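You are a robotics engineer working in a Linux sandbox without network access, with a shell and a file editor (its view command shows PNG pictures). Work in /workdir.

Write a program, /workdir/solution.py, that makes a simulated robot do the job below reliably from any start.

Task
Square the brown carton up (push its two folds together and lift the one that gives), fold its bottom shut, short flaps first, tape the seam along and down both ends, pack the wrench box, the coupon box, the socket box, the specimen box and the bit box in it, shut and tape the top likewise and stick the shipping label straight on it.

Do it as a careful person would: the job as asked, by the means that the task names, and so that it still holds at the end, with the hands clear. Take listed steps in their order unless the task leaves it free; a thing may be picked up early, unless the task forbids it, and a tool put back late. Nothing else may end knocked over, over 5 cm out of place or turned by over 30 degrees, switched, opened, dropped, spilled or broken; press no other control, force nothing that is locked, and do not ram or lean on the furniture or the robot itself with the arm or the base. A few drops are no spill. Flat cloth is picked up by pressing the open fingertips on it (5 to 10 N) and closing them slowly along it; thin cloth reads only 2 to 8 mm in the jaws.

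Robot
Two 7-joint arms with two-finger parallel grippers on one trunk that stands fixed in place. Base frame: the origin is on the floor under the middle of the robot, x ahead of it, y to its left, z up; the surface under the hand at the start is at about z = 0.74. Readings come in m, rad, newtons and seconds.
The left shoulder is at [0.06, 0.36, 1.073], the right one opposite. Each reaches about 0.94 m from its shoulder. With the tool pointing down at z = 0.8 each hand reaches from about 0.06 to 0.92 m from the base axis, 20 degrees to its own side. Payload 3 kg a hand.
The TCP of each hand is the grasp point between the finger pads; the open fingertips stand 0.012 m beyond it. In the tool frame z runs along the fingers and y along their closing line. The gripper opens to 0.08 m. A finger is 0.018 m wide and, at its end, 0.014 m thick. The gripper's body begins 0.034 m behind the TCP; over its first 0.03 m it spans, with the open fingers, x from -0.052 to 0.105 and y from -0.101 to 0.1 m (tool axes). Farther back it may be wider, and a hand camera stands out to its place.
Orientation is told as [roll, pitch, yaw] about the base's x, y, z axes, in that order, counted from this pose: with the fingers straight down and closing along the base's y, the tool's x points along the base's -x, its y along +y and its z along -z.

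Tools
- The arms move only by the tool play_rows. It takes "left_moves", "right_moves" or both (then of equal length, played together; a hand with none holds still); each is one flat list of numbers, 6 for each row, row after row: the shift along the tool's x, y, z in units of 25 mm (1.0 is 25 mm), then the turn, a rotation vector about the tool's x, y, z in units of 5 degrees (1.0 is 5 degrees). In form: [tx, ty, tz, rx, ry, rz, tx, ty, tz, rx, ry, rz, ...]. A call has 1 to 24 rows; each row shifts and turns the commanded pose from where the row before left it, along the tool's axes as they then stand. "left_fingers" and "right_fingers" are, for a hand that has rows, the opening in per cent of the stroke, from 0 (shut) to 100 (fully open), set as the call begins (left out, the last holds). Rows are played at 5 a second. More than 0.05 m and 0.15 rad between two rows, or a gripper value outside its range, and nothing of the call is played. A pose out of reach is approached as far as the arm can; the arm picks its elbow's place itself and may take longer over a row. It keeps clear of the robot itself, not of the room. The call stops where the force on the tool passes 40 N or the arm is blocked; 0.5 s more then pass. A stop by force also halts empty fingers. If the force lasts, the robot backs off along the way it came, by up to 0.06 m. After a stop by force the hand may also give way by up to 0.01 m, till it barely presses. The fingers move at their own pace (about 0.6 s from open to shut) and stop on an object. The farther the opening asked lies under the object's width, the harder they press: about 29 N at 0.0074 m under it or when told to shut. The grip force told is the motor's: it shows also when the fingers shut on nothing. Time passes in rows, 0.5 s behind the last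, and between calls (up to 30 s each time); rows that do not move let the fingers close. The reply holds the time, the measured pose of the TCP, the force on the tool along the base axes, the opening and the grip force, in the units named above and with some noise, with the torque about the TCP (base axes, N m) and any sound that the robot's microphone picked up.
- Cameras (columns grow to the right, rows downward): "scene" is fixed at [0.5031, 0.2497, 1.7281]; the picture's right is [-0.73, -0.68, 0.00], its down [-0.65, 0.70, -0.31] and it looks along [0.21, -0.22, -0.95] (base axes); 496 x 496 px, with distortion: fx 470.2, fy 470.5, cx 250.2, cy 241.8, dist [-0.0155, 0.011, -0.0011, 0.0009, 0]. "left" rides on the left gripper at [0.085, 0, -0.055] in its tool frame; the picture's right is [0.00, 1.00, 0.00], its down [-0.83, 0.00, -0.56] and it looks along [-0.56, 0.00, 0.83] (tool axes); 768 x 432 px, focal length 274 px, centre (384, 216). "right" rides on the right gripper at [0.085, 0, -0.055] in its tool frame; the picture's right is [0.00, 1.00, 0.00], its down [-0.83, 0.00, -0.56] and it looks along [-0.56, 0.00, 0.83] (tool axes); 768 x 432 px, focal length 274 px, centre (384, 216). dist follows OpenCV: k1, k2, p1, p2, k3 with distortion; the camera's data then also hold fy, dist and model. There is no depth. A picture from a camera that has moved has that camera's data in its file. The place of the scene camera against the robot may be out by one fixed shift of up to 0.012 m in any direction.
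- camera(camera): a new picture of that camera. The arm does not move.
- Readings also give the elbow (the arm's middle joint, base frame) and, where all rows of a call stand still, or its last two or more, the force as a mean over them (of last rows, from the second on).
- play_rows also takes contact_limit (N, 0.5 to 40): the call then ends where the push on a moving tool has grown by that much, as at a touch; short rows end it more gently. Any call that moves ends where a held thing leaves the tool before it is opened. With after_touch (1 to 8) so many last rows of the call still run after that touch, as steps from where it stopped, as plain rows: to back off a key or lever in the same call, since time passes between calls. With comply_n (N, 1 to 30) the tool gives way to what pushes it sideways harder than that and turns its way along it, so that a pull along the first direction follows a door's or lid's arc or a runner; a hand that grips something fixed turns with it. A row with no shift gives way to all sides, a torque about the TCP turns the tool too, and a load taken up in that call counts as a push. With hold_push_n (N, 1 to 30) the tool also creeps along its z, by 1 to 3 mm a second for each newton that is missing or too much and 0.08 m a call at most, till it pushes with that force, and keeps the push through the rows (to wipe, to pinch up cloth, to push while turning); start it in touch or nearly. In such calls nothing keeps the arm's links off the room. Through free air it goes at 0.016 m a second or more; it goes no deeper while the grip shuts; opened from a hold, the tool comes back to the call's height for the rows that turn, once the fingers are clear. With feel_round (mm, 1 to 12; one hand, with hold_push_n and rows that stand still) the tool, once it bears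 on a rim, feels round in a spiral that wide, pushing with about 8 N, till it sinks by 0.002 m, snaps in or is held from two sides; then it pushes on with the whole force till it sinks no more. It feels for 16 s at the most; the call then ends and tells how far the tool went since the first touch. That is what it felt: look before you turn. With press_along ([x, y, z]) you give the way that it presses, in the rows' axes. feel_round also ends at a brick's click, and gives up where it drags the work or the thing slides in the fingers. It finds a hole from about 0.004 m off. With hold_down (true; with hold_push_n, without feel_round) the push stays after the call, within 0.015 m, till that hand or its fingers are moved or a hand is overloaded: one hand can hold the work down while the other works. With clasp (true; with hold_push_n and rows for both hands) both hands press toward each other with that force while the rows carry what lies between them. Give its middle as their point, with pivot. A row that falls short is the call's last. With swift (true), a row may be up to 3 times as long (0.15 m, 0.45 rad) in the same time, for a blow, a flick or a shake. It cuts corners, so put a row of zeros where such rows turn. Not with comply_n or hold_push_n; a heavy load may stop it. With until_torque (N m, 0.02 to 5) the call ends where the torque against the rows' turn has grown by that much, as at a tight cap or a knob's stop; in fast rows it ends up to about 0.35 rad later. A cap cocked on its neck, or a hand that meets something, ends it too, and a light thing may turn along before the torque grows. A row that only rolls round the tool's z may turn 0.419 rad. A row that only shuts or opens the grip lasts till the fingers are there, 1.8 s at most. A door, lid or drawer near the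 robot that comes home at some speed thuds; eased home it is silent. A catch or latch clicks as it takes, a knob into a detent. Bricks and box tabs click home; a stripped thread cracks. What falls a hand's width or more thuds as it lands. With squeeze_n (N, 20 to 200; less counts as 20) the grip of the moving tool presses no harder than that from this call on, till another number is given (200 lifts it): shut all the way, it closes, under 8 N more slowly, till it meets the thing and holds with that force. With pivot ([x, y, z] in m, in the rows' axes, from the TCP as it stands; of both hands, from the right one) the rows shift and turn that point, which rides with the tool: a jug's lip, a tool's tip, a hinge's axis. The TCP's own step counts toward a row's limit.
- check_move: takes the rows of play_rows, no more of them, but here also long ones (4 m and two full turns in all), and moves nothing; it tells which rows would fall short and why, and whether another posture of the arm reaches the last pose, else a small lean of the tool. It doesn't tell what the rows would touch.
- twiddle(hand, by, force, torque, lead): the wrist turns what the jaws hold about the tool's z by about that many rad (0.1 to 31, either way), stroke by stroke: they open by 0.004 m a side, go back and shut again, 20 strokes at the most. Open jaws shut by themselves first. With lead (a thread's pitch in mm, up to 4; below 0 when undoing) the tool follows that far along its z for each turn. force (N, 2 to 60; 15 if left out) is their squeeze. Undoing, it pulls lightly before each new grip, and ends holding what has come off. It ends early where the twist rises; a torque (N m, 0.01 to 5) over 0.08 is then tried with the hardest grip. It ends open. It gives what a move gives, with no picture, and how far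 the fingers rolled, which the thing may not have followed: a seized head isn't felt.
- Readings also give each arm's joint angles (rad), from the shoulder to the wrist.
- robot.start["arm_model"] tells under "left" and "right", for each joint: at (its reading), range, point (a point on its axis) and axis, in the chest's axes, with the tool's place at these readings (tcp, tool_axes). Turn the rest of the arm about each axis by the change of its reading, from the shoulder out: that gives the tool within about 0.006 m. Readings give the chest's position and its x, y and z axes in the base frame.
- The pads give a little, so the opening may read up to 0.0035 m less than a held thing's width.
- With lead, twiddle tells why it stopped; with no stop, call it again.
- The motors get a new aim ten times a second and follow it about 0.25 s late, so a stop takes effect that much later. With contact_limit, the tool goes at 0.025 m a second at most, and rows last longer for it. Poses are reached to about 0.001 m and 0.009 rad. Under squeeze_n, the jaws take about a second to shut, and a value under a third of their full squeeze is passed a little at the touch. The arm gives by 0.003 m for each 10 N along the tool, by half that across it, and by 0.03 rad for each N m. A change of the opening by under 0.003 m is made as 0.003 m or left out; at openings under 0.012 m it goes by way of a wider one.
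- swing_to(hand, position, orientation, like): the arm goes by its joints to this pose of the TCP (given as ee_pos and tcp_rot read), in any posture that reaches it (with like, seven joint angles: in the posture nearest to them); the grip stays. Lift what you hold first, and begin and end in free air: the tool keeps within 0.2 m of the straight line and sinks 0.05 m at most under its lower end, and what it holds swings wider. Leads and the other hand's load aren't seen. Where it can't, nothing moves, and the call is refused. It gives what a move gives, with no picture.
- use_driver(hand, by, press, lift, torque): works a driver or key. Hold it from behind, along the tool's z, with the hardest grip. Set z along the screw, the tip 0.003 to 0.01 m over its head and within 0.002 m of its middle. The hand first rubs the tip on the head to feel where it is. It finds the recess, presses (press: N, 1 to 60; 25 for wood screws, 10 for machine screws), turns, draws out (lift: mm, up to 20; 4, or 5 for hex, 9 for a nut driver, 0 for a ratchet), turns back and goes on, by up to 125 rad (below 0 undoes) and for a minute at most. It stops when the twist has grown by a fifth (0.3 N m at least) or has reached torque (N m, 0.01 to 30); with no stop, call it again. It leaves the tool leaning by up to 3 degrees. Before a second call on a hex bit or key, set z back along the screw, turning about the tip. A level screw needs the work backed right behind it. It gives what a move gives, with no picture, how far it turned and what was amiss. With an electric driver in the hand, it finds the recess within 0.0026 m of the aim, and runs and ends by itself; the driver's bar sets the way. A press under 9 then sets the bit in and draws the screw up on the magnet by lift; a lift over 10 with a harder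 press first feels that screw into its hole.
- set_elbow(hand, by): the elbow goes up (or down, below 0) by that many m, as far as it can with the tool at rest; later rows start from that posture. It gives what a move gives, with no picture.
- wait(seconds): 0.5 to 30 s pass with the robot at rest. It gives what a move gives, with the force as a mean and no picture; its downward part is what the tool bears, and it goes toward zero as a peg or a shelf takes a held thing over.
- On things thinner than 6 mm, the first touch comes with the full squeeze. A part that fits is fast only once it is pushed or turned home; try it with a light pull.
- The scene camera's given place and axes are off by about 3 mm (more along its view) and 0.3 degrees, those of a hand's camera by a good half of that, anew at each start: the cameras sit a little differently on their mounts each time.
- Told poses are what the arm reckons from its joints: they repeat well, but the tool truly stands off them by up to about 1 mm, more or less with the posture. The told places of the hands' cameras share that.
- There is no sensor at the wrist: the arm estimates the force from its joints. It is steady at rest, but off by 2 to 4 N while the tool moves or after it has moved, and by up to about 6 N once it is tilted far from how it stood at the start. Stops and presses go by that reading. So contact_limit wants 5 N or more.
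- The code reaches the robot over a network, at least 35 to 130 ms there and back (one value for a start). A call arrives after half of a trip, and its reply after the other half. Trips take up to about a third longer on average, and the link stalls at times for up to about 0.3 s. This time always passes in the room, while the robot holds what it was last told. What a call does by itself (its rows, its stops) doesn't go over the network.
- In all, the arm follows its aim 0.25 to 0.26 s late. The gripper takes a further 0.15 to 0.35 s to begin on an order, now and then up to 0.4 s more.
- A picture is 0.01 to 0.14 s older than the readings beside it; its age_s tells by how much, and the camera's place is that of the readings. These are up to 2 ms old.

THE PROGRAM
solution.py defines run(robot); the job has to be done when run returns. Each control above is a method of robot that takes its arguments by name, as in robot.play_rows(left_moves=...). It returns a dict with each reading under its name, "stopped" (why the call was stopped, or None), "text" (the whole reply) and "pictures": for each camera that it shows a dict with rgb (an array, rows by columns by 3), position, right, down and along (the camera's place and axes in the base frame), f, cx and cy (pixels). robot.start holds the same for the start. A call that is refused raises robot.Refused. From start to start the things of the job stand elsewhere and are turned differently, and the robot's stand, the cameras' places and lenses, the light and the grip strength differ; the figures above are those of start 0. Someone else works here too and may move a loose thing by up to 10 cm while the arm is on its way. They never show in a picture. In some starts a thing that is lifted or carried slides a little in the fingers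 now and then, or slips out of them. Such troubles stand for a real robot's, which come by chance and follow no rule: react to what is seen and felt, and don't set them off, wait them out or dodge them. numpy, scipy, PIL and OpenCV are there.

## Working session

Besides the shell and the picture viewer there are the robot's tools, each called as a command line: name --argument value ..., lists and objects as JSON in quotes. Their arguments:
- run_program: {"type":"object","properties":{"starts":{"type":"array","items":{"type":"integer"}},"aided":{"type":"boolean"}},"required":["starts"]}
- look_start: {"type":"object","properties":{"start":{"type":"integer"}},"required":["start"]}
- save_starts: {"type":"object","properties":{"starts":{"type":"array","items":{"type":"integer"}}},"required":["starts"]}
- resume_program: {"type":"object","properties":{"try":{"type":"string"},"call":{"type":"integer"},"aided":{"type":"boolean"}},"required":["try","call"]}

Start 0 reads:
clock: 0.0
left_ee_pos: [0.5025, 0.2144, 0.9971]
left_tcp_rot: [0.0, 0.0, 0.002]
left_contact_force: [0.0, 0.0, 0.0]
left_wrist_torque: [0.0, 0.0, 0.0]
left_finger_gap: 0.0801
left_grasp_force: 0.1
left_joint angles: [0.216, -0.145, 0.101, 2.442, 0.021, 0.845, 0.304]
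left_elbow: [0.0931, 0.3439, 1.398]
right_ee_pos: [0.6174, -0.193, 1.0012]
right_tcp_rot: [0.0, -0.002, -0.002]
right_contact_force: [0.0, 0.0, 0.0]
right_wrist_torque: [0.0, 0.0, 0.0]
right_finger_gap: 0.0801
right_grasp_force: 0.1
right_joint angles: [0.222, 0.175, 0.072, 2.033, -0.016, 0.934, 0.304]
right_elbow: [0.1911, -0.324, 1.37]
chest position: [-0.0, 0.0002, 1.0732]
chest axes: [[1.0, 0.0, 0.0], [0.0, 1.0, 0.0], [0.0, 0.0, 1.0]]
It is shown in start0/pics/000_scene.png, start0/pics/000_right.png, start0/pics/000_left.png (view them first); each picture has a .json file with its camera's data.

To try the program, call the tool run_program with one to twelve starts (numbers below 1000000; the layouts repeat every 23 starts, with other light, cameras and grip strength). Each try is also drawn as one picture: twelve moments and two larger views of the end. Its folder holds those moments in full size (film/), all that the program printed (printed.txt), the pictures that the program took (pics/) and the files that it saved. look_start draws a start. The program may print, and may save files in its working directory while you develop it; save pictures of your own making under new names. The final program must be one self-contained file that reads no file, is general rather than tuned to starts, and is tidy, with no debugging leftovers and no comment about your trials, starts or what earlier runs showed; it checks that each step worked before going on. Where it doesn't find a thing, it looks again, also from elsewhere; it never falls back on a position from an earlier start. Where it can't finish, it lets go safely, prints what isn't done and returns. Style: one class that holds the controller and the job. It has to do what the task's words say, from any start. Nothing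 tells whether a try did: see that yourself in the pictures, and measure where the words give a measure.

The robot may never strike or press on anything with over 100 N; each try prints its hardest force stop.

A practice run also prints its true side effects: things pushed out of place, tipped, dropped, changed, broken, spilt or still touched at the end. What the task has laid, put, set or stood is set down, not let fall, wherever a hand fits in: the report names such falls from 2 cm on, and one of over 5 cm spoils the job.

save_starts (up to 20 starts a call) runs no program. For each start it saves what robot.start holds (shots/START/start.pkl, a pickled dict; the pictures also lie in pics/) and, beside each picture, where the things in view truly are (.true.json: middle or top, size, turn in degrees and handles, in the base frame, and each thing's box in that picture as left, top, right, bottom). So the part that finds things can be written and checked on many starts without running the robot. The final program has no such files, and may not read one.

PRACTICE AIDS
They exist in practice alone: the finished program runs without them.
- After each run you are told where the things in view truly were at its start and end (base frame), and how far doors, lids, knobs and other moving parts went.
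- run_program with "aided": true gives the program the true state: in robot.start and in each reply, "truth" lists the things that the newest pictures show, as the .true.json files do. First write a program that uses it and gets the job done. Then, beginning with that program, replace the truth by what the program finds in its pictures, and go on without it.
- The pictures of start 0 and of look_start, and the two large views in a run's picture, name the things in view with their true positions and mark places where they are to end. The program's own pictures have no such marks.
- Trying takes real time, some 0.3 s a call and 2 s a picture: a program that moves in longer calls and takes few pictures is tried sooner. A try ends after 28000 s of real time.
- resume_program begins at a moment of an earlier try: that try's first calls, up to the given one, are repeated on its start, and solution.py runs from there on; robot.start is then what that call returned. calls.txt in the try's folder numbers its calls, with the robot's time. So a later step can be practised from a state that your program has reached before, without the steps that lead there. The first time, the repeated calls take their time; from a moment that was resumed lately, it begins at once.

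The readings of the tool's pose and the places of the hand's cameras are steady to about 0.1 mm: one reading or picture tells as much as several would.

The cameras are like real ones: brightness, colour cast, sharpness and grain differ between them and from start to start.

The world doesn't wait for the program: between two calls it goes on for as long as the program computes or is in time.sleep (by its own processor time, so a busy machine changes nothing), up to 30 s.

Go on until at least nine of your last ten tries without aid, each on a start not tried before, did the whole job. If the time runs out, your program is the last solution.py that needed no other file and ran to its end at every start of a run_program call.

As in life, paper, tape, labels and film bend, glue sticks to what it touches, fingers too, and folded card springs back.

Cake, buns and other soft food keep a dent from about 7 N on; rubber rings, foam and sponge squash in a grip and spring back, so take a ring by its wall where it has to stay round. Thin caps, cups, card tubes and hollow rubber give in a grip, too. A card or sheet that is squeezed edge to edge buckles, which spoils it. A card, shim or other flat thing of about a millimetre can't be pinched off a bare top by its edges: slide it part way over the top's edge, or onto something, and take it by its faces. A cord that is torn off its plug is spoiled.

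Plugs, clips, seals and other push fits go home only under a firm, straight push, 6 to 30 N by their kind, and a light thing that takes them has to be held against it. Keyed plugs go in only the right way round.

```bash
cd /workdir; ls -laR . | head -50; nproc; free -g; python3 -c "import sys, numpy, scipy, cv2; print(sys.version, numpy.__version__, scipy.__version__, cv2.__version__)"
```

```text
.:
total 16
drwxr-xr-x  4 agent agent 4096 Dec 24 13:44 .
drwxr-xr-x 22 root  root  4096 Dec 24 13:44 ..
drwxr-xr-x  2 agent agent 4096 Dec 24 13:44 pics
drwxr-xr-x  3 agent agent 4096 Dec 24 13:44 start0

./pics:
total 8
drwxr-xr-x 2 agent agent 4096 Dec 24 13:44 .
drwxr-xr-x 4 agent agent 4096 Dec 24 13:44 ..

./start0:
total 12
drwxr-xr-x 3 agent agent 4096 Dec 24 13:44 .
drwxr-xr-x 4 agent agent 4096 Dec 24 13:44 ..
drwxr-xr-x 2 agent agent 4096 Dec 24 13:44 pics

./start0/pics:
total 1296
drwxr-xr-x 2 agent agent   4096 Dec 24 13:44 .
drwxr-xr-x 3 agent agent   4096 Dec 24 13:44 ..
-rw-r--r-- 1 agent agent    196 Jan  1  1970 000_left.json
-rw-r--r-- 1 agent agent 520029 Jan  1  1970 000_left.png
-rw-r--r-- 1 agent agent    194 Jan  1  1970 000_right.json
-rw-r--r-- 1 agent agent 392916 Jan  1  1970 000_right.png
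-rw-r--r-- 1 agent agent    274 Jan  1  1970 000_scene.json
-rw-r--r-- 1 agent agent 392392 Jan  1  1970 000_scene.png
2
               total        used        free      shared  buff/cache   available
Mem:               3           0           3           0           0           3
Swap:              0           0           0
3.13.15 (main, Aug  5 2026, 12:25:43) [GCC 15.3.0] 2.3.5 1.16.1 4.12.0
```

View /workdir/start0/pics/000_scene.png

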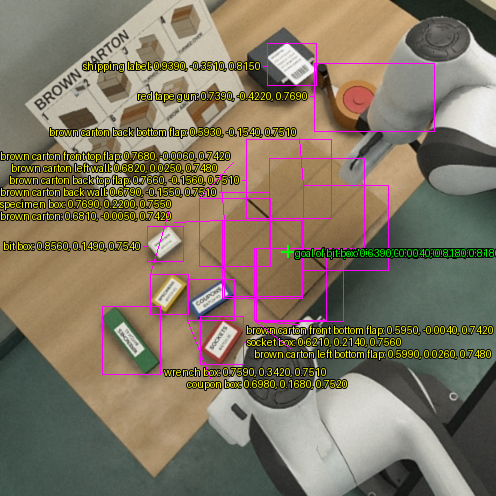

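View /workdir/start0/pics/000_right.png

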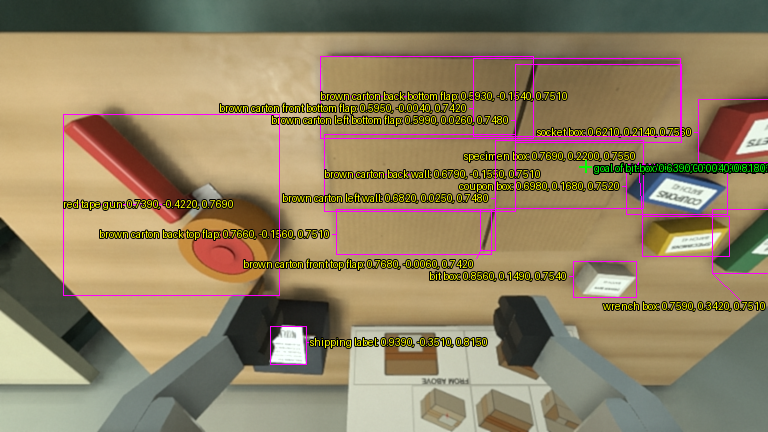

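View /workdir/start0/pics/000_left.png

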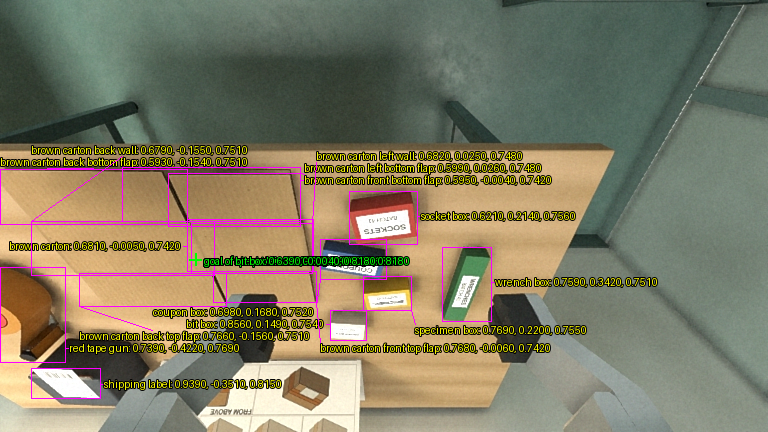

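save_starts --starts '[0,1,2,3,4,5,6,7,8,9,10,11]'

```text
shots/0: start.pkl, pics/000_scene.true.json, pics/000_right.true.json, pics/000_left.true.json
shots/1: start.pkl, pics/000_scene.true.json, pics/000_right.true.json, pics/000_left.true.json
shots/2: start.pkl, pics/000_scene.true.json, pics/000_right.true.json, pics/000_left.true.json
shots/3: start.pkl, pics/000_scene.true.json, pics/000_right.true.json, pics/000_left.true.json
shots/4: start.pkl, pics/000_scene.true.json, pics/000_right.true.json, pics/000_left.true.json
shots/5: start.pkl, pics/000_scene.true.json, pics/000_right.true.json, pics/000_left.true.json
shots/6: start.pkl, pics/000_scene.true.json, pics/000_right.true.json, pics/000_left.true.json
shots/7: start.pkl, pics/000_scene.true.json, pics/000_right.true.json, pics/000_left.true.json
shots/8: start.pkl, pics/000_scene.true.json, pics/000_right.true.json, pics/000_left.true.json
shots/9: start.pkl, pics/000_scene.true.json, pics/000_right.true.json, pics/000_left.true.json
shots/10: start.pkl, pics/000_scene.true.json, pics/000_right.true.json, pics/000_left.true.json
shots/11: start.pkl, pics/000_scene.true.json, pics/000_right.true.json, pics/000_left.true.json
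```

```bash
cd /workdir; cat start0/pics/*.json; ls -R shots | head -40
```

```text
{"position": [0.4178, 0.2144, 1.0522], "right": [-0.0022, 1.0, -0.0005], "down": [0.8265, 0.0021, 0.5628], "along": [0.5628, 0.0008, -0.8266], "f": 273.9, "cx": 384.0, "cy": 216.0, "age_s": 0.035}{"position": [0.5327, -0.1933, 1.0565], "right": [0.0005, 1.0, 0.0001], "down": [0.826, -0.0005, 0.5637], "along": [0.5637, -0.0002, -0.826], "f": 273.9, "cx": 384.0, "cy": 216.0, "age_s": 0.04}{"position": [0.5031, 0.2497, 1.7281], "right": [-0.7313, -0.682, 0.0], "down": [-0.6492, 0.696, -0.3068], "along": [0.2093, -0.2244, -0.9518], "f": 470.2, "cx": 250.2, "cy": 241.8, "fy": 470.5, "dist": [-0.0155, 0.011, -0.0011, 0.0009, 0], "model": "radial", "age_s": 0.09}shots:
0
1
10
11
2
3
4
5
6
7
8
9

shots/0:
pics
start.pkl

shots/0/pics:
000_left.json
000_left.png
000_left.true.json
000_right.json
000_right.png
000_right.true.json
000_scene.json
000_scene.png
000_scene.true.json

shots/1:
pics
start.pkl

shots/1/pics:
000_left.json
000_left.png
000_left.true.json
000_right.json
000_right.png
000_right.true.json
```

```bash
cd /workdir; python3 -c "
import json,pickle
d=json.load(open('shots/0/pics/000_scene.true.json'))
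print(type(d))
if isinstance(d,dict):
    for k,v in d.items(): print(k, json.dumps(v)[:6000])
else:
    for v in d: print(json.dumps(v))
s=pickle.load(open('shots/0/start.pkl','rb'))
for k,v in s.items():
    if k!='pictures': print(k, v)
for k,v in s['pictures'].items(): print(k, {a:b for a,b in v.items() if a!='rgb'})
"
```

```text
<class 'dict'>
time_s 0.0
things [{"name": "brown carton", "centre": [0.681, -0.005, 0.742], "size": [0.21, 0.096, 0.004], "yaw": -91.0, "tilt": 0, "foot_top_z": [0.74, 0.743], "box": [222, 220, 302, 298]}, {"name": "wrench box", "centre": [0.759, 0.342, 0.751], "size": [0.15, 0.036, 0.022], "yaw": -6.0, "tilt": 0, "foot_top_z": [0.74, 0.762], "box": [102, 306, 160, 374]}, {"name": "brown carton inside", "top": [0.639, -0.004, 0.818], "size": [0.198, 0.138], "yaw": -91.0}, {"name": "coupon box", "centre": [0.698, 0.168, 0.752], "size": [0.09, 0.04, 0.024], "yaw": -103.0, "tilt": 0, "foot_top_z": [0.74, 0.764], "box": [187, 279, 234, 320]}, {"name": "socket box", "centre": [0.621, 0.214, 0.756], "size": [0.08, 0.052, 0.032], "yaw": -81.0, "tilt": 0, "foot_top_z": [0.74, 0.772], "box": [200, 316, 243, 364]}, {"name": "specimen box", "centre": [0.769, 0.22, 0.755], "size": [0.072, 0.04, 0.03], "yaw": -82.0, "tilt": 0, "foot_top_z": [0.74, 0.77], "box": [150, 274, 188, 314]}, {"name": "bit box", "centre": [0.856, 0.149, 0.754], "size": [0.06, 0.045, 0.028], "yaw": -96.0, "tilt": 0, "foot_top_z": [0.74, 0.768], "box": [147, 226, 183, 261]}, {"name": "shipping label", "centre": [0.939, -0.351, 0.815], "size": [0.064, 0.1, 0.0], "yaw": -96.0, "tilt": 0, "foot_top_z": [0.814, 0.816], "box": [267, 43, 316, 85]}, {"name": "brown carton back bottom flap", "centre": [0.593, -0.154, 0.751], "handles": [[0.563, -0.187, 0.751]], "moves": "turns", "axis":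 [-0.01, -1.0, 0.0], "pivot": [0.631, -0.154, 0.751], "now": 0.0, "shut_open": [90.0, 0.0], "box": [303, 185, 388, 270]}, {"name": "brown carton back wall", "centre": [0.679, -0.155, 0.751], "moves": "turns", "axis": [-1.0, 0.01, 0.0], "pivot": [0.678, -0.26, 0.749], "now": 178.0, "shut_open": [90.0, 0.0], "box": [269, 158, 364, 248]}, {"name": "brown carton back top flap", "centre": [0.766, -0.156, 0.751], "handles": [[0.795, -0.156, 0.751]], "moves": "turns", "axis": [0.01, 1.0, 0.0], "pivot": [0.728, -0.155, 0.751], "now": 0.0, "shut_open": [90.0, 0.0], "box": [246, 139, 331, 218]}, {"name": "brown carton front bottom flap", "centre": [0.595, -0.004, 0.742], "handles": [[0.566, 0.031, 0.742]], "moves": "turns", "axis": [0.01, 1.0, 0.0], "pivot": [0.633, -0.004, 0.742], "now": 0.0, "shut_open": [90.0, 0.0], "box": [256, 248, 343, 321]}, {"name": "brown carton left bottom flap", "centre": [0.599, 0.026, 0.748], "handles": [[0.569, 0.003, 0.749]], "moves": "turns", "axis": [-0.01, -1.0, 0.03], "pivot": [0.637, 0.026, 0.748], "now": 0.0, "shut_open": [90.0, 0.0], "box": [254, 248, 326, 320]}, {"name": "brown carton left wall", "centre": [0.682, 0.025, 0.748], "moves": "turns", "axis": [-1.0, 0.01, 0.0], "pivot": [0.681, -0.05, 0.749], "now": 2.0, "shut_open": [90.0, 0.0], "box": [224, 220, 301, 296]}, {"name": "red tape gun", "centre": [0.739, -0.422, 0.769], "size": [0.307, 0.125, 0.058], "yaw": 26.0, "tilt": 0, "foot_top_z": [0.74, 0.798], "handles": [[0.662, -0.478, 0.769]], "box": [314, 63, 434, 131]}, {"name": "brown carton front top flap", "centre": [0.768, -0.006, 0.742], "handles": [[0.797, -0.006, 0.742]], "moves": "turns", "axis": [-0.01, -1.0, 0.0], "pivot": [0.729, -0.005, 0.742], "now": 0.0, "shut_open": [90.0, 0.0], "box": [199, 198, 270, 266]}]
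stopped None
text clock: 0.0
left_ee_pos: [0.5025, 0.2144, 0.9971]
left_tcp_rot: [0.0, 0.0, 0.002]
left_contact_force: [0.0, 0.0, 0.0]
left_wrist_torque: [0.0, 0.0, 0.0]
left_finger_gap: 0.0801
left_grasp_force: 0.1
left_joint angles: [0.216, -0.145, 0.101, 2.442, 0.021, 0.845, 0.304]
left_elbow: [0.0931, 0.3439, 1.398]
right_ee_pos: [0.6174, -0.193, 1.0012]
right_tcp_rot: [0.0, -0.002, -0.002]
right_contact_force: [0.0, 0.0, 0.0]
right_wrist_torque: [0.0, 0.0, 0.0]
right_finger_gap: 0.0801
right_grasp_force: 0.1
right_joint angles: [0.222, 0.175, 0.072, 2.033, -0.016, 0.934, 0.304]
right_elbow: [0.1911, -0.324, 1.37]
chest position: [-0.0, 0.0002, 1.0732]
chest axes: [[1.0, 0.0, 0.0], [0.0, 1.0, 0.0], [0.0, 0.0, 1.0]]
clock 0.0
left_ee_pos [0.5025, 0.2144, 0.9971]
left_tcp_rot [0.0, 0.0, 0.002]
left_contact_force [0.0, 0.0, 0.0]
left_wrist_torque [0.0, 0.0, 0.0]
left_finger_gap 0.0801
left_grasp_force 0.1
left_joint angles [0.216, -0.145, 0.101, 2.442, 0.021, 0.845, 0.304]
left_elbow [0.0931, 0.3439, 1.398]
right_ee_pos [0.6174, -0.193, 1.0012]
right_tcp_rot [0.0, -0.002, -0.002]
right_contact_force [0.0, 0.0, 0.0]
right_wrist_torque [0.0, 0.0, 0.0]
right_finger_gap 0.0801
right_grasp_force 0.1
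right_joint angles [0.222, 0.175, 0.072, 2.033, -0.016, 0.934, 0.304]
right_elbow [0.1911, -0.324, 1.37]
chest position [-0.0, 0.0002, 1.0732]
chest axes [[1.0, 0.0, 0.0], [0.0, 1.0, 0.0], [0.0, 0.0, 1.0]]
arm_model {'left': {'at': [0.2159, -0.14539, 0.10123, 2.44172, 0.02025, 0.84439, 0.30386], 'range': [[-2.86234, 2.86234], [-1.72788, 1.72788], [-2.86234, 2.86234], [0.10472, 3.03687], [-2.86234, 2.86234], [-0.57596, 3.12414], [-3.64774, 2.07694]], 'point': [[0.06, 0.36, 0.0], [0.06, 0.36, 0.0], [0.0153, 0.3698, 0.3127], [0.0929, 0.3443, 0.3246], [0.4187, 0.2407, 0.1312], [0.4187, 0.2407, 0.1312], [0.5027, 0.2144, 0.0242]], 'axis': [[0.0, 0.0, -1.0], [0.2142, 0.9768, 0.0], [0.1414, -0.031, -0.9895], [0.3107, 0.9504, 0.0146], [-0.7136, 0.2231, 0.6641], [0.2979, 0.9546, -0.0006], [0.0, 0.0006, 1.0]], 'slides': [False, False, False, False, False, False, False], 'tcp': [0.5027, 0.2144, -0.0758], 'tool_axes': [[-1.0, -0.0014, 0.0], [-0.0014, 1.0, -0.0006], [0.0, -0.0006, -1.0]]}, 'right': {'at': [0.22131, 0.17401, 0.07208, 2.03348, -0.01606, 0.93358, 0.30351], 'range': [[-2.86234, 2.86234], [-1.72788, 1.72788], [-2.86234, 2.86234], [0.10472, 3.03687], [-2.86234, 2.86234], [-0.57596, 3.12414], [-3.64774, 2.07694]], 'point': [[0.06, -0.36, 0.0], [0.06, -0.36, 0.0], [0.1134, -0.348, 0.3112], [0.1912, -0.3244, 0.297], [0.5332, -0.2193, 0.1351], [0.5332, -0.2193, 0.1351], [0.6174, -0.1931, 0.0282]], 'axis': [[0.0, 0.0, 1.0], [-0.2195, 0.9756, 0.0], [0.169, 0.038, 0.9849], [-0.2882, 0.9575, 0.0125], [0.768, 0.2389, -0.5942], [-0.2974, 0.9548, -0.0004], [0.0009, -0.0001, -1.0]], 'slides': [False, False, False, False, False, False, False], 'tcp': [0.6175, -0.1931, -0.0718], 'tool_axes': [[-1.0, 0.0015, -0.0009], [0.0015, 1.0, -0.0001], [0.0009, -0.0001, -1.0]]}}
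scene {'position': array([0.5031, 0.2497, 1.7281]), 'right': array([-0.7313, -0.682 ,  0.    ]), 'down': array([-0.6492,  0.696 , -0.3068]), 'along': array([ 0.2093, -0.2244, -0.9518]), 'f': 470.2, 'cx': 250.2, 'cy': 241.8, 'fy': 470.5, 'dist': array([-0.0155,  0.011 , -0.0011,  0.0009,  0.    ]), 'model': 'radial', 'age_s': 0.09}
right {'position': array([ 0.5327, -0.1933,  1.0565]), 'right': array([5.e-04, 1.e+00, 1.e-04]), 'down': array([ 8.260e-01, -5.000e-04,  5.637e-01]), 'along': array([ 5.637e-01, -2.000e-04, -8.260e-01]), 'f': 273.9, 'cx': 384.0, 'cy': 216.0, 'age_s': 0.04}
left {'position': array([0.4178, 0.2144, 1.0522]), 'right': array([-2.2e-03,  1.0e+00, -5.0e-04]), 'down': array([0.8265, 0.0021, 0.5628]), 'along': array([ 5.628e-01,  8.000e-04, -8.266e-01]), 'f': 273.9, 'cx': 384.0, 'cy': 216.0, 'age_s': 0.035}
```

```bash
cd /workdir; mkdir -p tmp; python3 -c "
from PIL import Image
W=Image.new('RGB',(496*4,496*3))
for i in range(12):
    W.paste(Image.open(f'shots/{i}/pics/000_scene.png'),((i%4)*496,(i//4)*496))
W.save('tmp/scenes.png')
"
```

```text
(no output)
```

View /workdir/tmp/scenes.png

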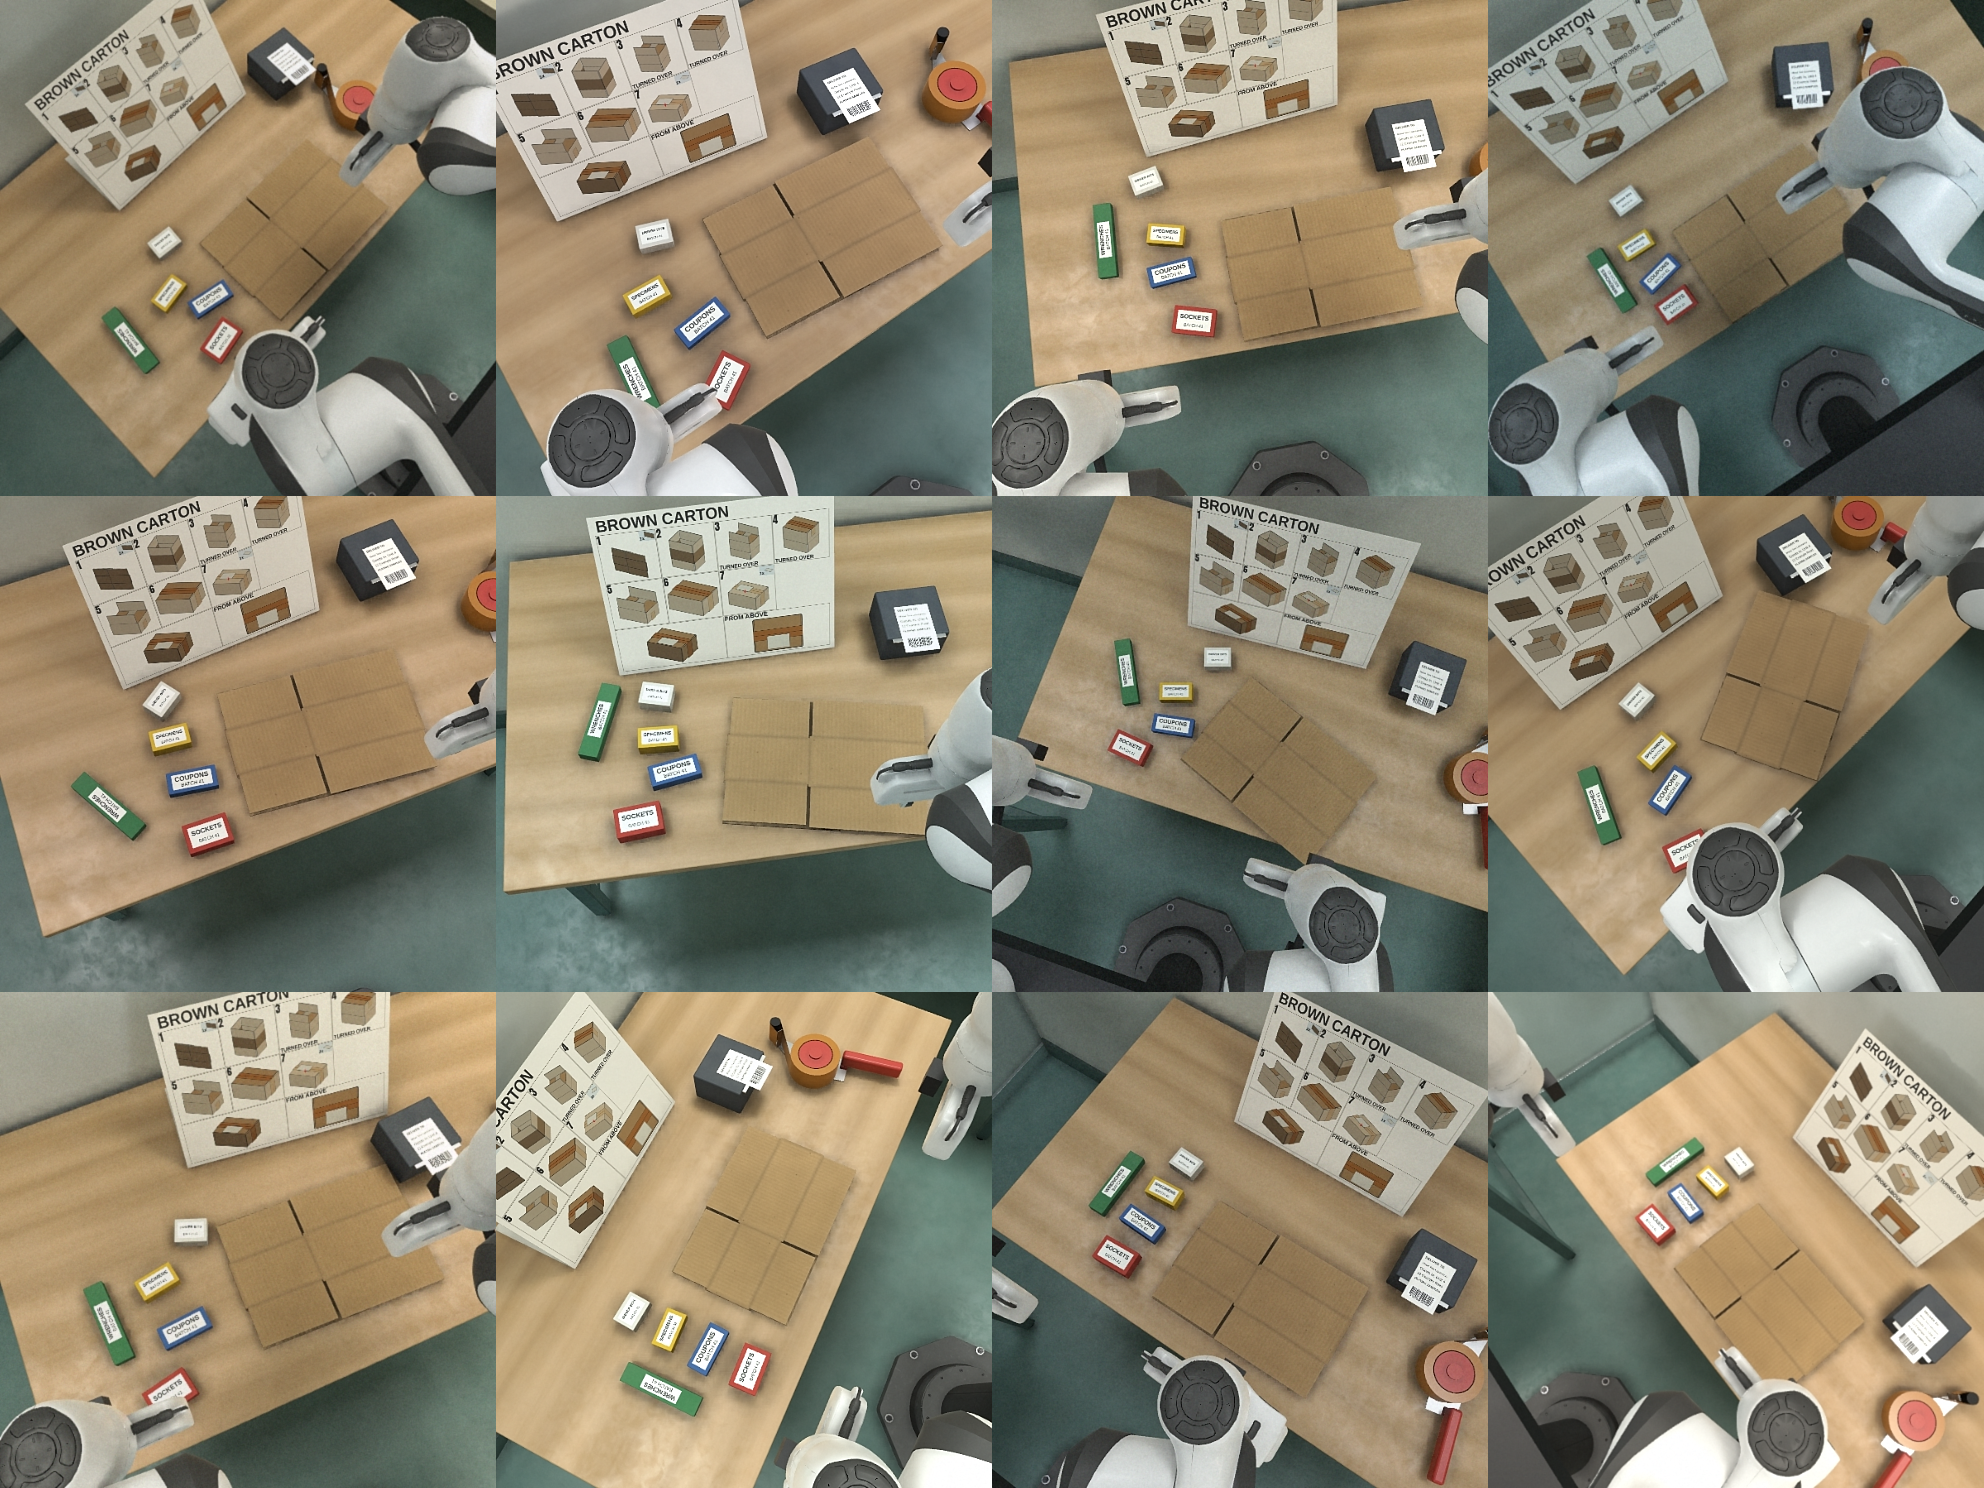

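save_starts --starts '[12,13,14,15,16,17,18,19,20,21,22]'

```text
shots/12: start.pkl, pics/000_scene.true.json, pics/000_right.true.json, pics/000_left.true.json
shots/13: start.pkl, pics/000_scene.true.json, pics/000_right.true.json, pics/000_left.true.json
shots/14: start.pkl, pics/000_scene.true.json, pics/000_right.true.json, pics/000_left.true.json
shots/15: start.pkl, pics/000_scene.true.json, pics/000_right.true.json, pics/000_left.true.json
shots/16: start.pkl, pics/000_scene.true.json, pics/000_right.true.json, pics/000_left.true.json
shots/17: start.pkl, pics/000_scene.true.json, pics/000_right.true.json, pics/000_left.true.json
shots/18: start.pkl, pics/000_scene.true.json, pics/000_right.true.json, pics/000_left.true.json
shots/19: start.pkl, pics/000_scene.true.json, pics/000_right.true.json, pics/000_left.true.json
shots/20: start.pkl, pics/000_scene.true.json, pics/000_right.true.json, pics/000_left.true.json
shots/21: start.pkl, pics/000_scene.true.json, pics/000_right.true.json, pics/000_left.true.json
shots/22: start.pkl, pics/000_scene.true.json, pics/000_right.true.json, pics/000_left.true.json
```

```bash
cd /workdir; cat > tmp/tab.py <<'E'
import json,pickle
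def things(i):
    T={}
    for c in ('scene','right','left'):
        for t in json.load(open(f'shots/{i}/pics/000_{c}.true.json'))['things']: T[t['name']]=t
    return T
if __name__=='__main__':
  for n in ['brown carton','brown carton inside','red tape gun','shipping label','wrench box','coupon box','socket box','specimen box','bit box']:
    print(n)
    for i in range(23):
        t=things(i).get(n)
        if t: print(' ',i,t.get('centre',t.get('top')),t['size'],t['yaw'],t.get('handles',''))
  for i in range(23):
    s=pickle.load(open(f'shots/{i}/start.pkl','rb'))
    print(i,s['left_ee_pos'],s['right_ee_pos'],s['left_tcp_rot'],s['right_tcp_rot'],s['chest position'],s['pictures']['scene']['position'],s['pictures']['scene']['f'],s['pictures']['left']['f'])
E
python3 tmp/tab.py
```

```text
brown carton
  0 [0.681, -0.005, 0.742] [0.21, 0.096, 0.004] -91.0 
  1 [0.737, -0.024, 0.742] [0.21, 0.096, 0.004] -96.0 
  2 [0.676, -0.018, 0.742] [0.21, 0.096, 0.004] -89.0 
  3 [0.662, 0.001, 0.742] [0.21, 0.096, 0.004] -89.0 
  4 [0.717, -0.027, 0.742] [0.21, 0.096, 0.004] -96.0 
  5 [0.705, -0.013, 0.742] [0.21, 0.096, 0.004] -102.0 
  6 [0.72, -0.015, 0.742] [0.21, 0.096, 0.004] -112.0 
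  7 [0.69, -0.053, 0.742] [0.21, 0.096, 0.004] -65.0 
  8 [0.752, -0.014, 0.742] [0.21, 0.096, 0.004] -92.0 
  9 [0.72, -0.01, 0.742] [0.21, 0.096, 0.004] -90.0 
  10 [0.72, -0.01, 0.742] [0.21, 0.096, 0.004] -90.0 
  11 [0.72, -0.01, 0.742] [0.21, 0.096, 0.004] -90.0 
  12 [0.72, -0.01, 0.742] [0.21, 0.096, 0.004] -90.0 
  13 [0.72, -0.01, 0.742] [0.21, 0.096, 0.004] -90.0 
  14 [0.72, -0.01, 0.742] [0.21, 0.096, 0.004] -90.0 
  15 [0.72, -0.01, 0.742] [0.21, 0.096, 0.004] -90.0 
  16 [0.72, -0.01, 0.742] [0.21, 0.096, 0.004] -90.0 
  17 [0.72, -0.01, 0.742] [0.21, 0.096, 0.004] -90.0 
  18 [0.72, -0.01, 0.742] [0.21, 0.096, 0.004] -90.0 
  19 [0.72, -0.01, 0.742] [0.21, 0.096, 0.004] -90.0 
  20 [0.72, -0.01, 0.742] [0.21, 0.096, 0.004] -90.0 
  21 [0.72, -0.01, 0.742] [0.21, 0.096, 0.004] -90.0 
  22 [0.72, -0.01, 0.742] [0.21, 0.096, 0.004] -90.0 
brown carton inside
  0 [0.639, -0.004, 0.818] [0.198, 0.138] -91.0 
  1 [0.695, -0.02, 0.818] [0.198, 0.138] -96.0 
  2 [0.634, -0.019, 0.818] [0.198, 0.138] -89.0 
  3 [0.62, 0.0, 0.818] [0.198, 0.138] -89.0 
  4 [0.675, -0.023, 0.818] [0.198, 0.138] -96.0 
  5 [0.664, -0.004, 0.818] [0.198, 0.138] -102.0 
  6 [0.681, 0.001, 0.818] [0.198, 0.138] -112.0 
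  7 [0.652, -0.071, 0.818] [0.198, 0.138] -65.0 
  8 [0.71, -0.013, 0.818] [0.198, 0.138] -92.0 
  9 [0.678, -0.01, 0.818] [0.198, 0.138] -90.0 
  10 [0.678, -0.01, 0.818] [0.198, 0.138] -90.0 
  11 [0.678, -0.01, 0.818] [0.198, 0.138] -90.0 
  12 [0.678, -0.01, 0.818] [0.198, 0.138] -90.0 
  13 [0.678, -0.01, 0.818] [0.198, 0.138] -90.0 
  14 [0.678, -0.01, 0.818] [0.198, 0.138] -90.0 
  15 [0.678, -0.01, 0.818] [0.198, 0.138] -90.0 
  16 [0.678, -0.01, 0.818] [0.198, 0.138] -90.0 
  17 [0.678, -0.01, 0.818] [0.198, 0.138] -90.0 
  18 [0.678, -0.01, 0.818] [0.198, 0.138] -90.0 
  19 [0.678, -0.01, 0.818] [0.198, 0.138] -90.0 
  20 [0.678, -0.01, 0.818] [0.198, 0.138] -90.0 
  21 [0.678, -0.01, 0.818] [0.198, 0.138] -90.0 
  22 [0.678, -0.01, 0.818] [0.198, 0.138] -90.0 
red tape gun
  0 [0.739, -0.422, 0.769] [0.307, 0.125, 0.058] 26.0 [[0.662, -0.478, 0.769]]
  11 [0.744, -0.476, 0.769] [0.307, 0.125, 0.058] 10.0 [[0.655, -0.509, 0.769]]
  13 [0.744, -0.476, 0.769] [0.307, 0.125, 0.058] 10.0 [[0.655, -0.509, 0.769]]
  15 [0.744, -0.476, 0.769] [0.307, 0.125, 0.058] 10.0 [[0.655, -0.509, 0.769]]
  16 [0.744, -0.476, 0.769] [0.307, 0.125, 0.058] 10.0 [[0.655, -0.509, 0.769]]
  19 [0.744, -0.476, 0.769] [0.307, 0.125, 0.058] 10.0 [[0.655, -0.509, 0.769]]
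  21 [0.744, -0.476, 0.769] [0.307, 0.125, 0.058] 10.0 [[0.655, -0.509, 0.769]]
  22 [0.744, -0.476, 0.769] [0.307, 0.125, 0.058] 10.0 [[0.655, -0.509, 0.769]]
shipping label
  0 [0.939, -0.351, 0.815] [0.064, 0.1, 0.0] -96.0 
  1 [0.898, -0.281, 0.815] [0.064, 0.1, 0.0] -98.0 
  2 [0.863, -0.309, 0.815] [0.064, 0.1, 0.0] -90.0 
  3 [0.882, -0.305, 0.815] [0.064, 0.1, 0.0] -117.0 
  4 [0.958, -0.336, 0.815] [0.064, 0.1, 0.0] -86.0 
  5 [0.908, -0.29, 0.815] [0.064, 0.1, 0.0] -90.0 
  6 [0.939, -0.333, 0.815] [0.064, 0.1, 0.0] -94.0 
  7 [0.872, -0.319, 0.815] [0.064, 0.1, 0.0] -102.0 
  8 [0.843, -0.338, 0.815] [0.064, 0.1, 0.0] -85.0 
  9 [0.893, -0.345, 0.815] [0.064, 0.1, 0.0] -90.0 
  10 [0.893, -0.345, 0.815] [0.064, 0.1, 0.0] -90.0 
  11 [0.893, -0.345, 0.815] [0.064, 0.1, 0.0] -90.0 
  12 [0.893, -0.345, 0.815] [0.064, 0.1, 0.0] -90.0 
  13 [0.893, -0.345, 0.815] [0.064, 0.1, 0.0] -90.0 
  14 [0.893, -0.345, 0.815] [0.064, 0.1, 0.0] -90.0 
  15 [0.893, -0.345, 0.815] [0.064, 0.1, 0.0] -90.0 
  16 [0.893, -0.345, 0.815] [0.064, 0.1, 0.0] -90.0 
  17 [0.893, -0.345, 0.815] [0.064, 0.1, 0.0] -90.0 
  18 [0.893, -0.345, 0.815] [0.064, 0.1, 0.0] -90.0 
  19 [0.893, -0.345, 0.815] [0.064, 0.1, 0.0] -90.0 
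  20 [0.893, -0.345, 0.815] [0.064, 0.1, 0.0] -90.0 
  21 [0.893, -0.345, 0.815] [0.064, 0.1, 0.0] -90.0 
  22 [0.893, -0.345, 0.815] [0.064, 0.1, 0.0] -90.0 
wrench box
  0 [0.759, 0.342, 0.751] [0.15, 0.036, 0.022] -6.0 
  1 [0.685, 0.309, 0.751] [0.15, 0.036, 0.022] -6.0 
  2 [0.793, 0.32, 0.751] [0.15, 0.036, 0.022] -2.0 
  3 [0.759, 0.273, 0.751] [0.15, 0.036, 0.022] 1.0 
  4 [0.71, 0.318, 0.751] [0.15, 0.036, 0.022] 29.0 
  5 [0.825, 0.312, 0.751] [0.15, 0.036, 0.022] -19.0 
  6 [0.793, 0.303, 0.751] [0.15, 0.036, 0.022] 28.0 
  7 [0.796, 0.321, 0.751] [0.15, 0.036, 0.022] -22.0 
  8 [0.783, 0.326, 0.751] [0.15, 0.036, 0.022] 4.0 
  9 [0.755, 0.295, 0.751] [0.15, 0.036, 0.022] 1.0 
  10 [0.755, 0.295, 0.751] [0.15, 0.036, 0.022] 1.0 
  11 [0.755, 0.295, 0.751] [0.15, 0.036, 0.022] 1.0 
  12 [0.755, 0.295, 0.751] [0.15, 0.036, 0.022] 1.0 
  13 [0.755, 0.295, 0.751] [0.15, 0.036, 0.022] 1.0 
  14 [0.755, 0.295, 0.751] [0.15, 0.036, 0.022] 1.0 
  15 [0.755, 0.295, 0.751] [0.15, 0.036, 0.022] 1.0 
  16 [0.755, 0.295, 0.751] [0.15, 0.036, 0.022] 1.0 
  17 [0.755, 0.295, 0.751] [0.15, 0.036, 0.022] 1.0 
  18 [0.755, 0.295, 0.751] [0.15, 0.036, 0.022] 1.0 
  19 [0.755, 0.295, 0.751] [0.15, 0.036, 0.022] 1.0 
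  20 [0.755, 0.295, 0.751] [0.15, 0.036, 0.022] 1.0 
  21 [0.755, 0.295, 0.751] [0.15, 0.036, 0.022] 1.0 
  22 [0.755, 0.295, 0.751] [0.15, 0.036, 0.022] 1.0 
coupon box
  0 [0.698, 0.168, 0.752] [0.09, 0.04, 0.024] -103.0 
  1 [0.706, 0.167, 0.752] [0.09, 0.04, 0.024] -84.0 
  2 [0.707, 0.199, 0.752] [0.09, 0.04, 0.024] -85.0 
  3 [0.714, 0.175, 0.752] [0.09, 0.04, 0.024] -77.0 
  4 [0.7, 0.163, 0.752] [0.09, 0.04, 0.024] -99.0 
  5 [0.706, 0.184, 0.752] [0.09, 0.04, 0.024] -81.0 
  6 [0.709, 0.163, 0.752] [0.09, 0.04, 0.024] -81.0 
  7 [0.721, 0.204, 0.752] [0.09, 0.04, 0.024] -77.0 
  8 [0.72, 0.206, 0.752] [0.09, 0.04, 0.024] -85.0 
  9 [0.71, 0.195, 0.752] [0.09, 0.04, 0.024] -92.0 
  10 [0.71, 0.195, 0.752] [0.09, 0.04, 0.024] -92.0 
  11 [0.71, 0.195, 0.752] [0.09, 0.04, 0.024] -92.0 
  12 [0.71, 0.195, 0.752] [0.09, 0.04, 0.024] -92.0 
  13 [0.71, 0.195, 0.752] [0.09, 0.04, 0.024] -92.0 
  14 [0.71, 0.195, 0.752] [0.09, 0.04, 0.024] -92.0 
  15 [0.71, 0.195, 0.752] [0.09, 0.04, 0.024] -92.0 
  16 [0.71, 0.195, 0.752] [0.09, 0.04, 0.024] -92.0 
  17 [0.71, 0.195, 0.752] [0.09, 0.04, 0.024] -92.0 
  18 [0.71, 0.195, 0.752] [0.09, 0.04, 0.024] -92.0 
  19 [0.71, 0.195, 0.752] [0.09, 0.04, 0.024] -92.0 
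  20 [0.71, 0.195, 0.752] [0.09, 0.04, 0.024] -92.0 
  21 [0.71, 0.195, 0.752] [0.09, 0.04, 0.024] -92.0 
  22 [0.71, 0.195, 0.752] [0.09, 0.04, 0.024] -92.0 
socket box
  0 [0.621, 0.214, 0.756] [0.08, 0.052, 0.032] -81.0 
  1 [0.604, 0.187, 0.756] [0.08, 0.052, 0.032] -60.0 
  2 [0.605, 0.168, 0.756] [0.08, 0.052, 0.032] -106.0 
  3 [0.638, 0.181, 0.756] [0.08, 0.052, 0.032] -87.0 
  4 [0.597, 0.169, 0.756] [0.08, 0.052, 0.032] -92.0 
  5 [0.621, 0.253, 0.756] [0.08, 0.052, 0.032] -85.0 
  6 [0.633, 0.235, 0.756] [0.08, 0.052, 0.032] -97.0 
  7 [0.613, 0.258, 0.756] [0.08, 0.052, 0.032] -108.0 
  8 [0.625, 0.268, 0.756] [0.08, 0.052, 0.032] -79.0 
  9 [0.625, 0.195, 0.756] [0.08, 0.052, 0.032] -87.0 
  10 [0.625, 0.195, 0.756] [0.08, 0.052, 0.032] -87.0 
  11 [0.625, 0.195, 0.756] [0.08, 0.052, 0.032] -87.0 
  12 [0.625, 0.195, 0.756] [0.08, 0.052, 0.032] -87.0 
  13 [0.625, 0.195, 0.756] [0.08, 0.052, 0.032] -87.0 
  14 [0.625, 0.195, 0.756] [0.08, 0.052, 0.032] -87.0 
  15 [0.625, 0.195, 0.756] [0.08, 0.052, 0.032] -87.0 
  16 [0.625, 0.195, 0.756] [0.08, 0.052, 0.032] -87.0 
  17 [0.625, 0.195, 0.756] [0.08, 0.052, 0.032] -87.0 
  18 [0.625, 0.195, 0.756] [0.08, 0.052, 0.032] -87.0 
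  19 [0.625, 0.195, 0.756] [0.08, 0.052, 0.032] -87.0 
  20 [0.625, 0.195, 0.756] [0.08, 0.052, 0.032] -87.0 
  21 [0.625, 0.195, 0.756] [0.08, 0.052, 0.032] -87.0 
  22 [0.625, 0.195, 0.756] [0.08, 0.052, 0.032] -87.0 
specimen box
  0 [0.769, 0.22, 0.755] [0.072, 0.04, 0.03] -82.0 
  1 [0.796, 0.221, 0.755] [0.072, 0.04, 0.03] -93.0 
  2 [0.782, 0.198, 0.755] [0.072, 0.04, 0.03] -104.0 
  3 [0.794, 0.185, 0.755] [0.072, 0.04, 0.03] -90.0 
  4 [0.789, 0.174, 0.755] [0.072, 0.04, 0.03] -96.0 
  5 [0.772, 0.208, 0.755] [0.072, 0.04, 0.03] -93.0 
  6 [0.781, 0.18, 0.755] [0.072, 0.04, 0.03] -72.0 
  7 [0.795, 0.171, 0.755] [0.072, 0.04, 0.03] -85.0 
  8 [0.816, 0.222, 0.755] [0.072, 0.04, 0.03] -81.0 
  9 [0.79, 0.195, 0.755] [0.072, 0.04, 0.03] -86.0 
  10 [0.79, 0.195, 0.755] [0.072, 0.04, 0.03] -86.0 
  11 [0.79, 0.195, 0.755] [0.072, 0.04, 0.03] -86.0 
  12 [0.79, 0.195, 0.755] [0.072, 0.04, 0.03] -86.0 
  13 [0.79, 0.195, 0.755] [0.072, 0.04, 0.03] -86.0 
  14 [0.79, 0.195, 0.755] [0.072, 0.04, 0.03] -86.0 
  15 [0.79, 0.195, 0.755] [0.072, 0.04, 0.03] -86.0 
  16 [0.79, 0.195, 0.755] [0.072, 0.04, 0.03] -86.0 
  17 [0.79, 0.195, 0.755] [0.072, 0.04, 0.03] -86.0 
  18 [0.79, 0.195, 0.755] [0.072, 0.04, 0.03] -86.0 
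  19 [0.79, 0.195, 0.755] [0.072, 0.04, 0.03] -86.0 
  20 [0.79, 0.195, 0.755] [0.072, 0.04, 0.03] -86.0 
  21 [0.79, 0.195, 0.755] [0.072, 0.04, 0.03] -86.0 
  22 [0.79, 0.195, 0.755] [0.072, 0.04, 0.03] -86.0 
bit box
  0 [0.856, 0.149, 0.754] [0.06, 0.045, 0.028] -96.0 
  1 [0.884, 0.154, 0.754] [0.06, 0.045, 0.028] -110.0 
  2 [0.899, 0.223, 0.754] [0.06, 0.045, 0.028] -78.0 
  3 [0.89, 0.154, 0.754] [0.06, 0.045, 0.028] -86.0 
  4 [0.867, 0.165, 0.754] [0.06, 0.045, 0.028] -54.0 
  5 [0.861, 0.204, 0.754] [0.06, 0.045, 0.028] -105.0 
  6 [0.885, 0.118, 0.754] [0.06, 0.045, 0.028] -72.0 
  7 [0.901, 0.129, 0.754] [0.06, 0.045, 0.028] -84.0 
  8 [0.883, 0.13, 0.754] [0.06, 0.045, 0.028] -111.0 
  9 [0.87, 0.195, 0.754] [0.06, 0.045, 0.028] -93.0 
  10 [0.87, 0.195, 0.754] [0.06, 0.045, 0.028] -93.0 
  11 [0.87, 0.195, 0.754] [0.06, 0.045, 0.028] -93.0 
  12 [0.87, 0.195, 0.754] [0.06, 0.045, 0.028] -93.0 
  13 [0.87, 0.195, 0.754] [0.06, 0.045, 0.028] -93.0 
  14 [0.87, 0.195, 0.754] [0.06, 0.045, 0.028] -93.0 
  15 [0.87, 0.195, 0.754] [0.06, 0.045, 0.028] -93.0 
  16 [0.87, 0.195, 0.754] [0.06, 0.045, 0.028] -93.0 
  17 [0.87, 0.195, 0.754] [0.06, 0.045, 0.028] -93.0 
  18 [0.87, 0.195, 0.754] [0.06, 0.045, 0.028] -93.0 
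  19 [0.87, 0.195, 0.754] [0.06, 0.045, 0.028] -93.0 
  20 [0.87, 0.195, 0.754] [0.06, 0.045, 0.028] -93.0 
  21 [0.87, 0.195, 0.754] [0.06, 0.045, 0.028] -93.0 
  22 [0.87, 0.195, 0.754] [0.06, 0.045, 0.028] -93.0 
0 [0.5025, 0.2144, 0.9971] [0.6174, -0.193, 1.0012] [0.0, 0.0, 0.002] [0.0, -0.002, -0.002] [-0.0, 0.0002, 1.0732] [0.5031 0.2497 1.7281] 470.2 273.9
1 [0.5629, 0.318, 0.9756] [0.5526, -0.1919, 1.0799] [0.0, 0.0, 0.0] [0.0, 0.0, 0.0] [0.0, -0.0, 1.0731] [0.4756 0.2246 1.7358] 592.1 273.9
2 [0.4863, 0.278, 1.0099] [0.6386, -0.2304, 1.0621] [-0.002, 0.0, 0.001] [0.0, 0.0, 0.0] [-0.0001, 0.0, 1.0731] [0.5221 0.0902 1.7409] 508.6 273.9
3 [0.6086, 0.279, 1.0245] [0.6683, -0.1711, 1.0706] [0.0, 0.0, -0.002] [0.0, 0.0, 0.0] [-0.0001, 0.0002, 1.0728] [0.6122 0.0397 1.7318] 445.2 273.9
4 [0.4362, 0.7488, 1.0003] [0.529, -0.2332, 1.0422] [0.002, 0.0, 0.0] [0.0, -0.002, 0.001] [-0.0001, 0.0, 1.0731] [0.3391 0.186  1.9144] 669.9 273.9
5 [0.3407, 0.6721, 0.9899] [0.5163, -0.1792, 1.0183] [-0.002, 0.0, 0.002] [0.0, 0.0, 0.002] [-0.0, 0.0001, 1.073] [0.2451 0.1099 1.8552] 669.9 273.9
6 [0.5232, 0.2804, 1.0308] [0.4953, -0.1721, 0.9914] [0.0, -0.002, 0.0] [0.0, -0.002, 0.0] [-0.0, -0.0, 1.073] [ 0.5587 -0.044   1.757 ] 465.2 273.9
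7 [0.5142, 0.2252, 1.031] [0.6315, -0.2707, 1.0166] [0.0, 0.0, -0.002] [0.0, 0.002, 0.002] [0.0001, 0.0, 1.0731] [0.5128 0.2277 1.73  ] 513.2 273.9
8 [0.57, 0.3242, 0.9919] [0.6509, -0.172, 1.0386] [0.0, 0.0, -0.002] [0.0, 0.0, 0.0] [-0.0001, -0.0001, 1.073] [0.5182 0.1682 1.7292] 554.3 273.9
9 [0.494, 0.2811, 0.9859] [0.515, -0.2349, 1.0634] [0.0, 0.0, -0.002] [0.002, -0.001, -0.002] [-0.0001, 0.0001, 1.0729] [0.6055 0.2417 1.6987] 502.9 273.9
10 [0.4768, 0.2101, 1.0675] [0.5121, -0.1346, 0.9859] [0.0, 0.002, 0.001] [0.0, 0.0, 0.0] [0.0, -0.0001, 1.073] [ 0.5262 -0.1611  1.7195] 496.9 273.9
11 [0.567, 0.3389, 1.0733] [0.5655, -0.2416, 1.0274] [0.0, 0.0, -0.002] [0.0, 0.0, -0.002] [0.0001, 0.0, 1.0729] [ 0.5658 -0.1744  1.7431] 457.9 273.9
12 [0.537, 0.3416, 1.0726] [0.5268, -0.192, 1.0051] [0.0, 0.0, 0.0] [0.0, 0.0, 0.0] [-0.0001, -0.0, 1.0728] [ 0.5389 -0.0237  1.7645] 466.6 273.9
13 [0.575, 0.3423, 1.0236] [0.571, -0.2013, 1.0133] [0.0, 0.0, 0.0] [0.0, 0.002, 0.002] [-0.0001, -0.0, 1.0728] [0.4645 0.0877 2.0709] 669.9 273.9
14 [0.4926, 0.1962, 1.0313] [0.5111, -0.1559, 1.0108] [0.0, 0.0, -0.002] [0.0, 0.0, 0.0] [-0.0001, 0.0, 1.073] [ 0.4613 -0.0215  1.7115] 482.2 273.9
15 [0.5069, 0.2399, 1.0728] [0.6334, -0.2514, 0.9921] [0.0, 0.0, 0.0] [0.0, 0.0, 0.0] [-0.0001, 0.0, 1.073] [0.5807 0.2757 1.682 ] 504.7 273.9
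16 [0.4861, 0.2577, 1.0273] [0.5771, -0.2241, 0.9871] [0.0, 0.002, 0.0] [0.0, 0.0, 0.0] [0.0, -0.0002, 1.0728] [0.5274 0.2134 1.6926] 561.8 273.9
17 [0.5776, 0.3381, 1.0614] [0.589, -0.143, 0.991] [0.0, -0.002, -0.001] [0.0, 0.0, 0.0] [0.0, -0.0, 1.073] [0.4831 0.1174 1.7183] 541.8 273.9
18 [0.5282, 0.2371, 0.9871] [0.5288, -0.1497, 1.0514] [0.0, 0.0, 0.0] [0.0, 0.0, 0.0] [0.0001, 0.0, 1.0729] [ 0.5688 -0.0247  1.7387] 461.3 273.9
19 [0.6112, 0.271, 1.0154] [0.624, -0.2472, 1.0744] [-0.002, 0.002, 0.002] [0.0, 0.0, 0.0] [0.0002, -0.0, 1.073] [ 0.6016 -0.0098  1.7438] 446.8 273.9
20 [0.5187, 0.327, 1.0808] [0.5022, -0.1981, 1.0477] [0.0, 0.0, 0.0] [0.0, 0.0, 0.0] [-0.0, 0.0002, 1.0729] [0.4243 0.1596 1.7172] 581.9 273.9
21 [0.5655, 0.2949, 1.0694] [0.6458, -0.2508, 1.0153] [0.0, 0.0, 0.0] [0.0, 0.0, 0.0] [0.0, 0.0001, 1.0729] [0.5389 0.0204 1.7311] 490.8 273.9
22 [0.3465, 0.6668, 1.0063] [0.6097, -0.2696, 1.0259] [0.0, 0.0, 0.0] [0.0, 0.002, 0.0] [0.0, 0.0001, 1.0733] [0.2718 1.0023 1.9604] 669.9 273.9
```

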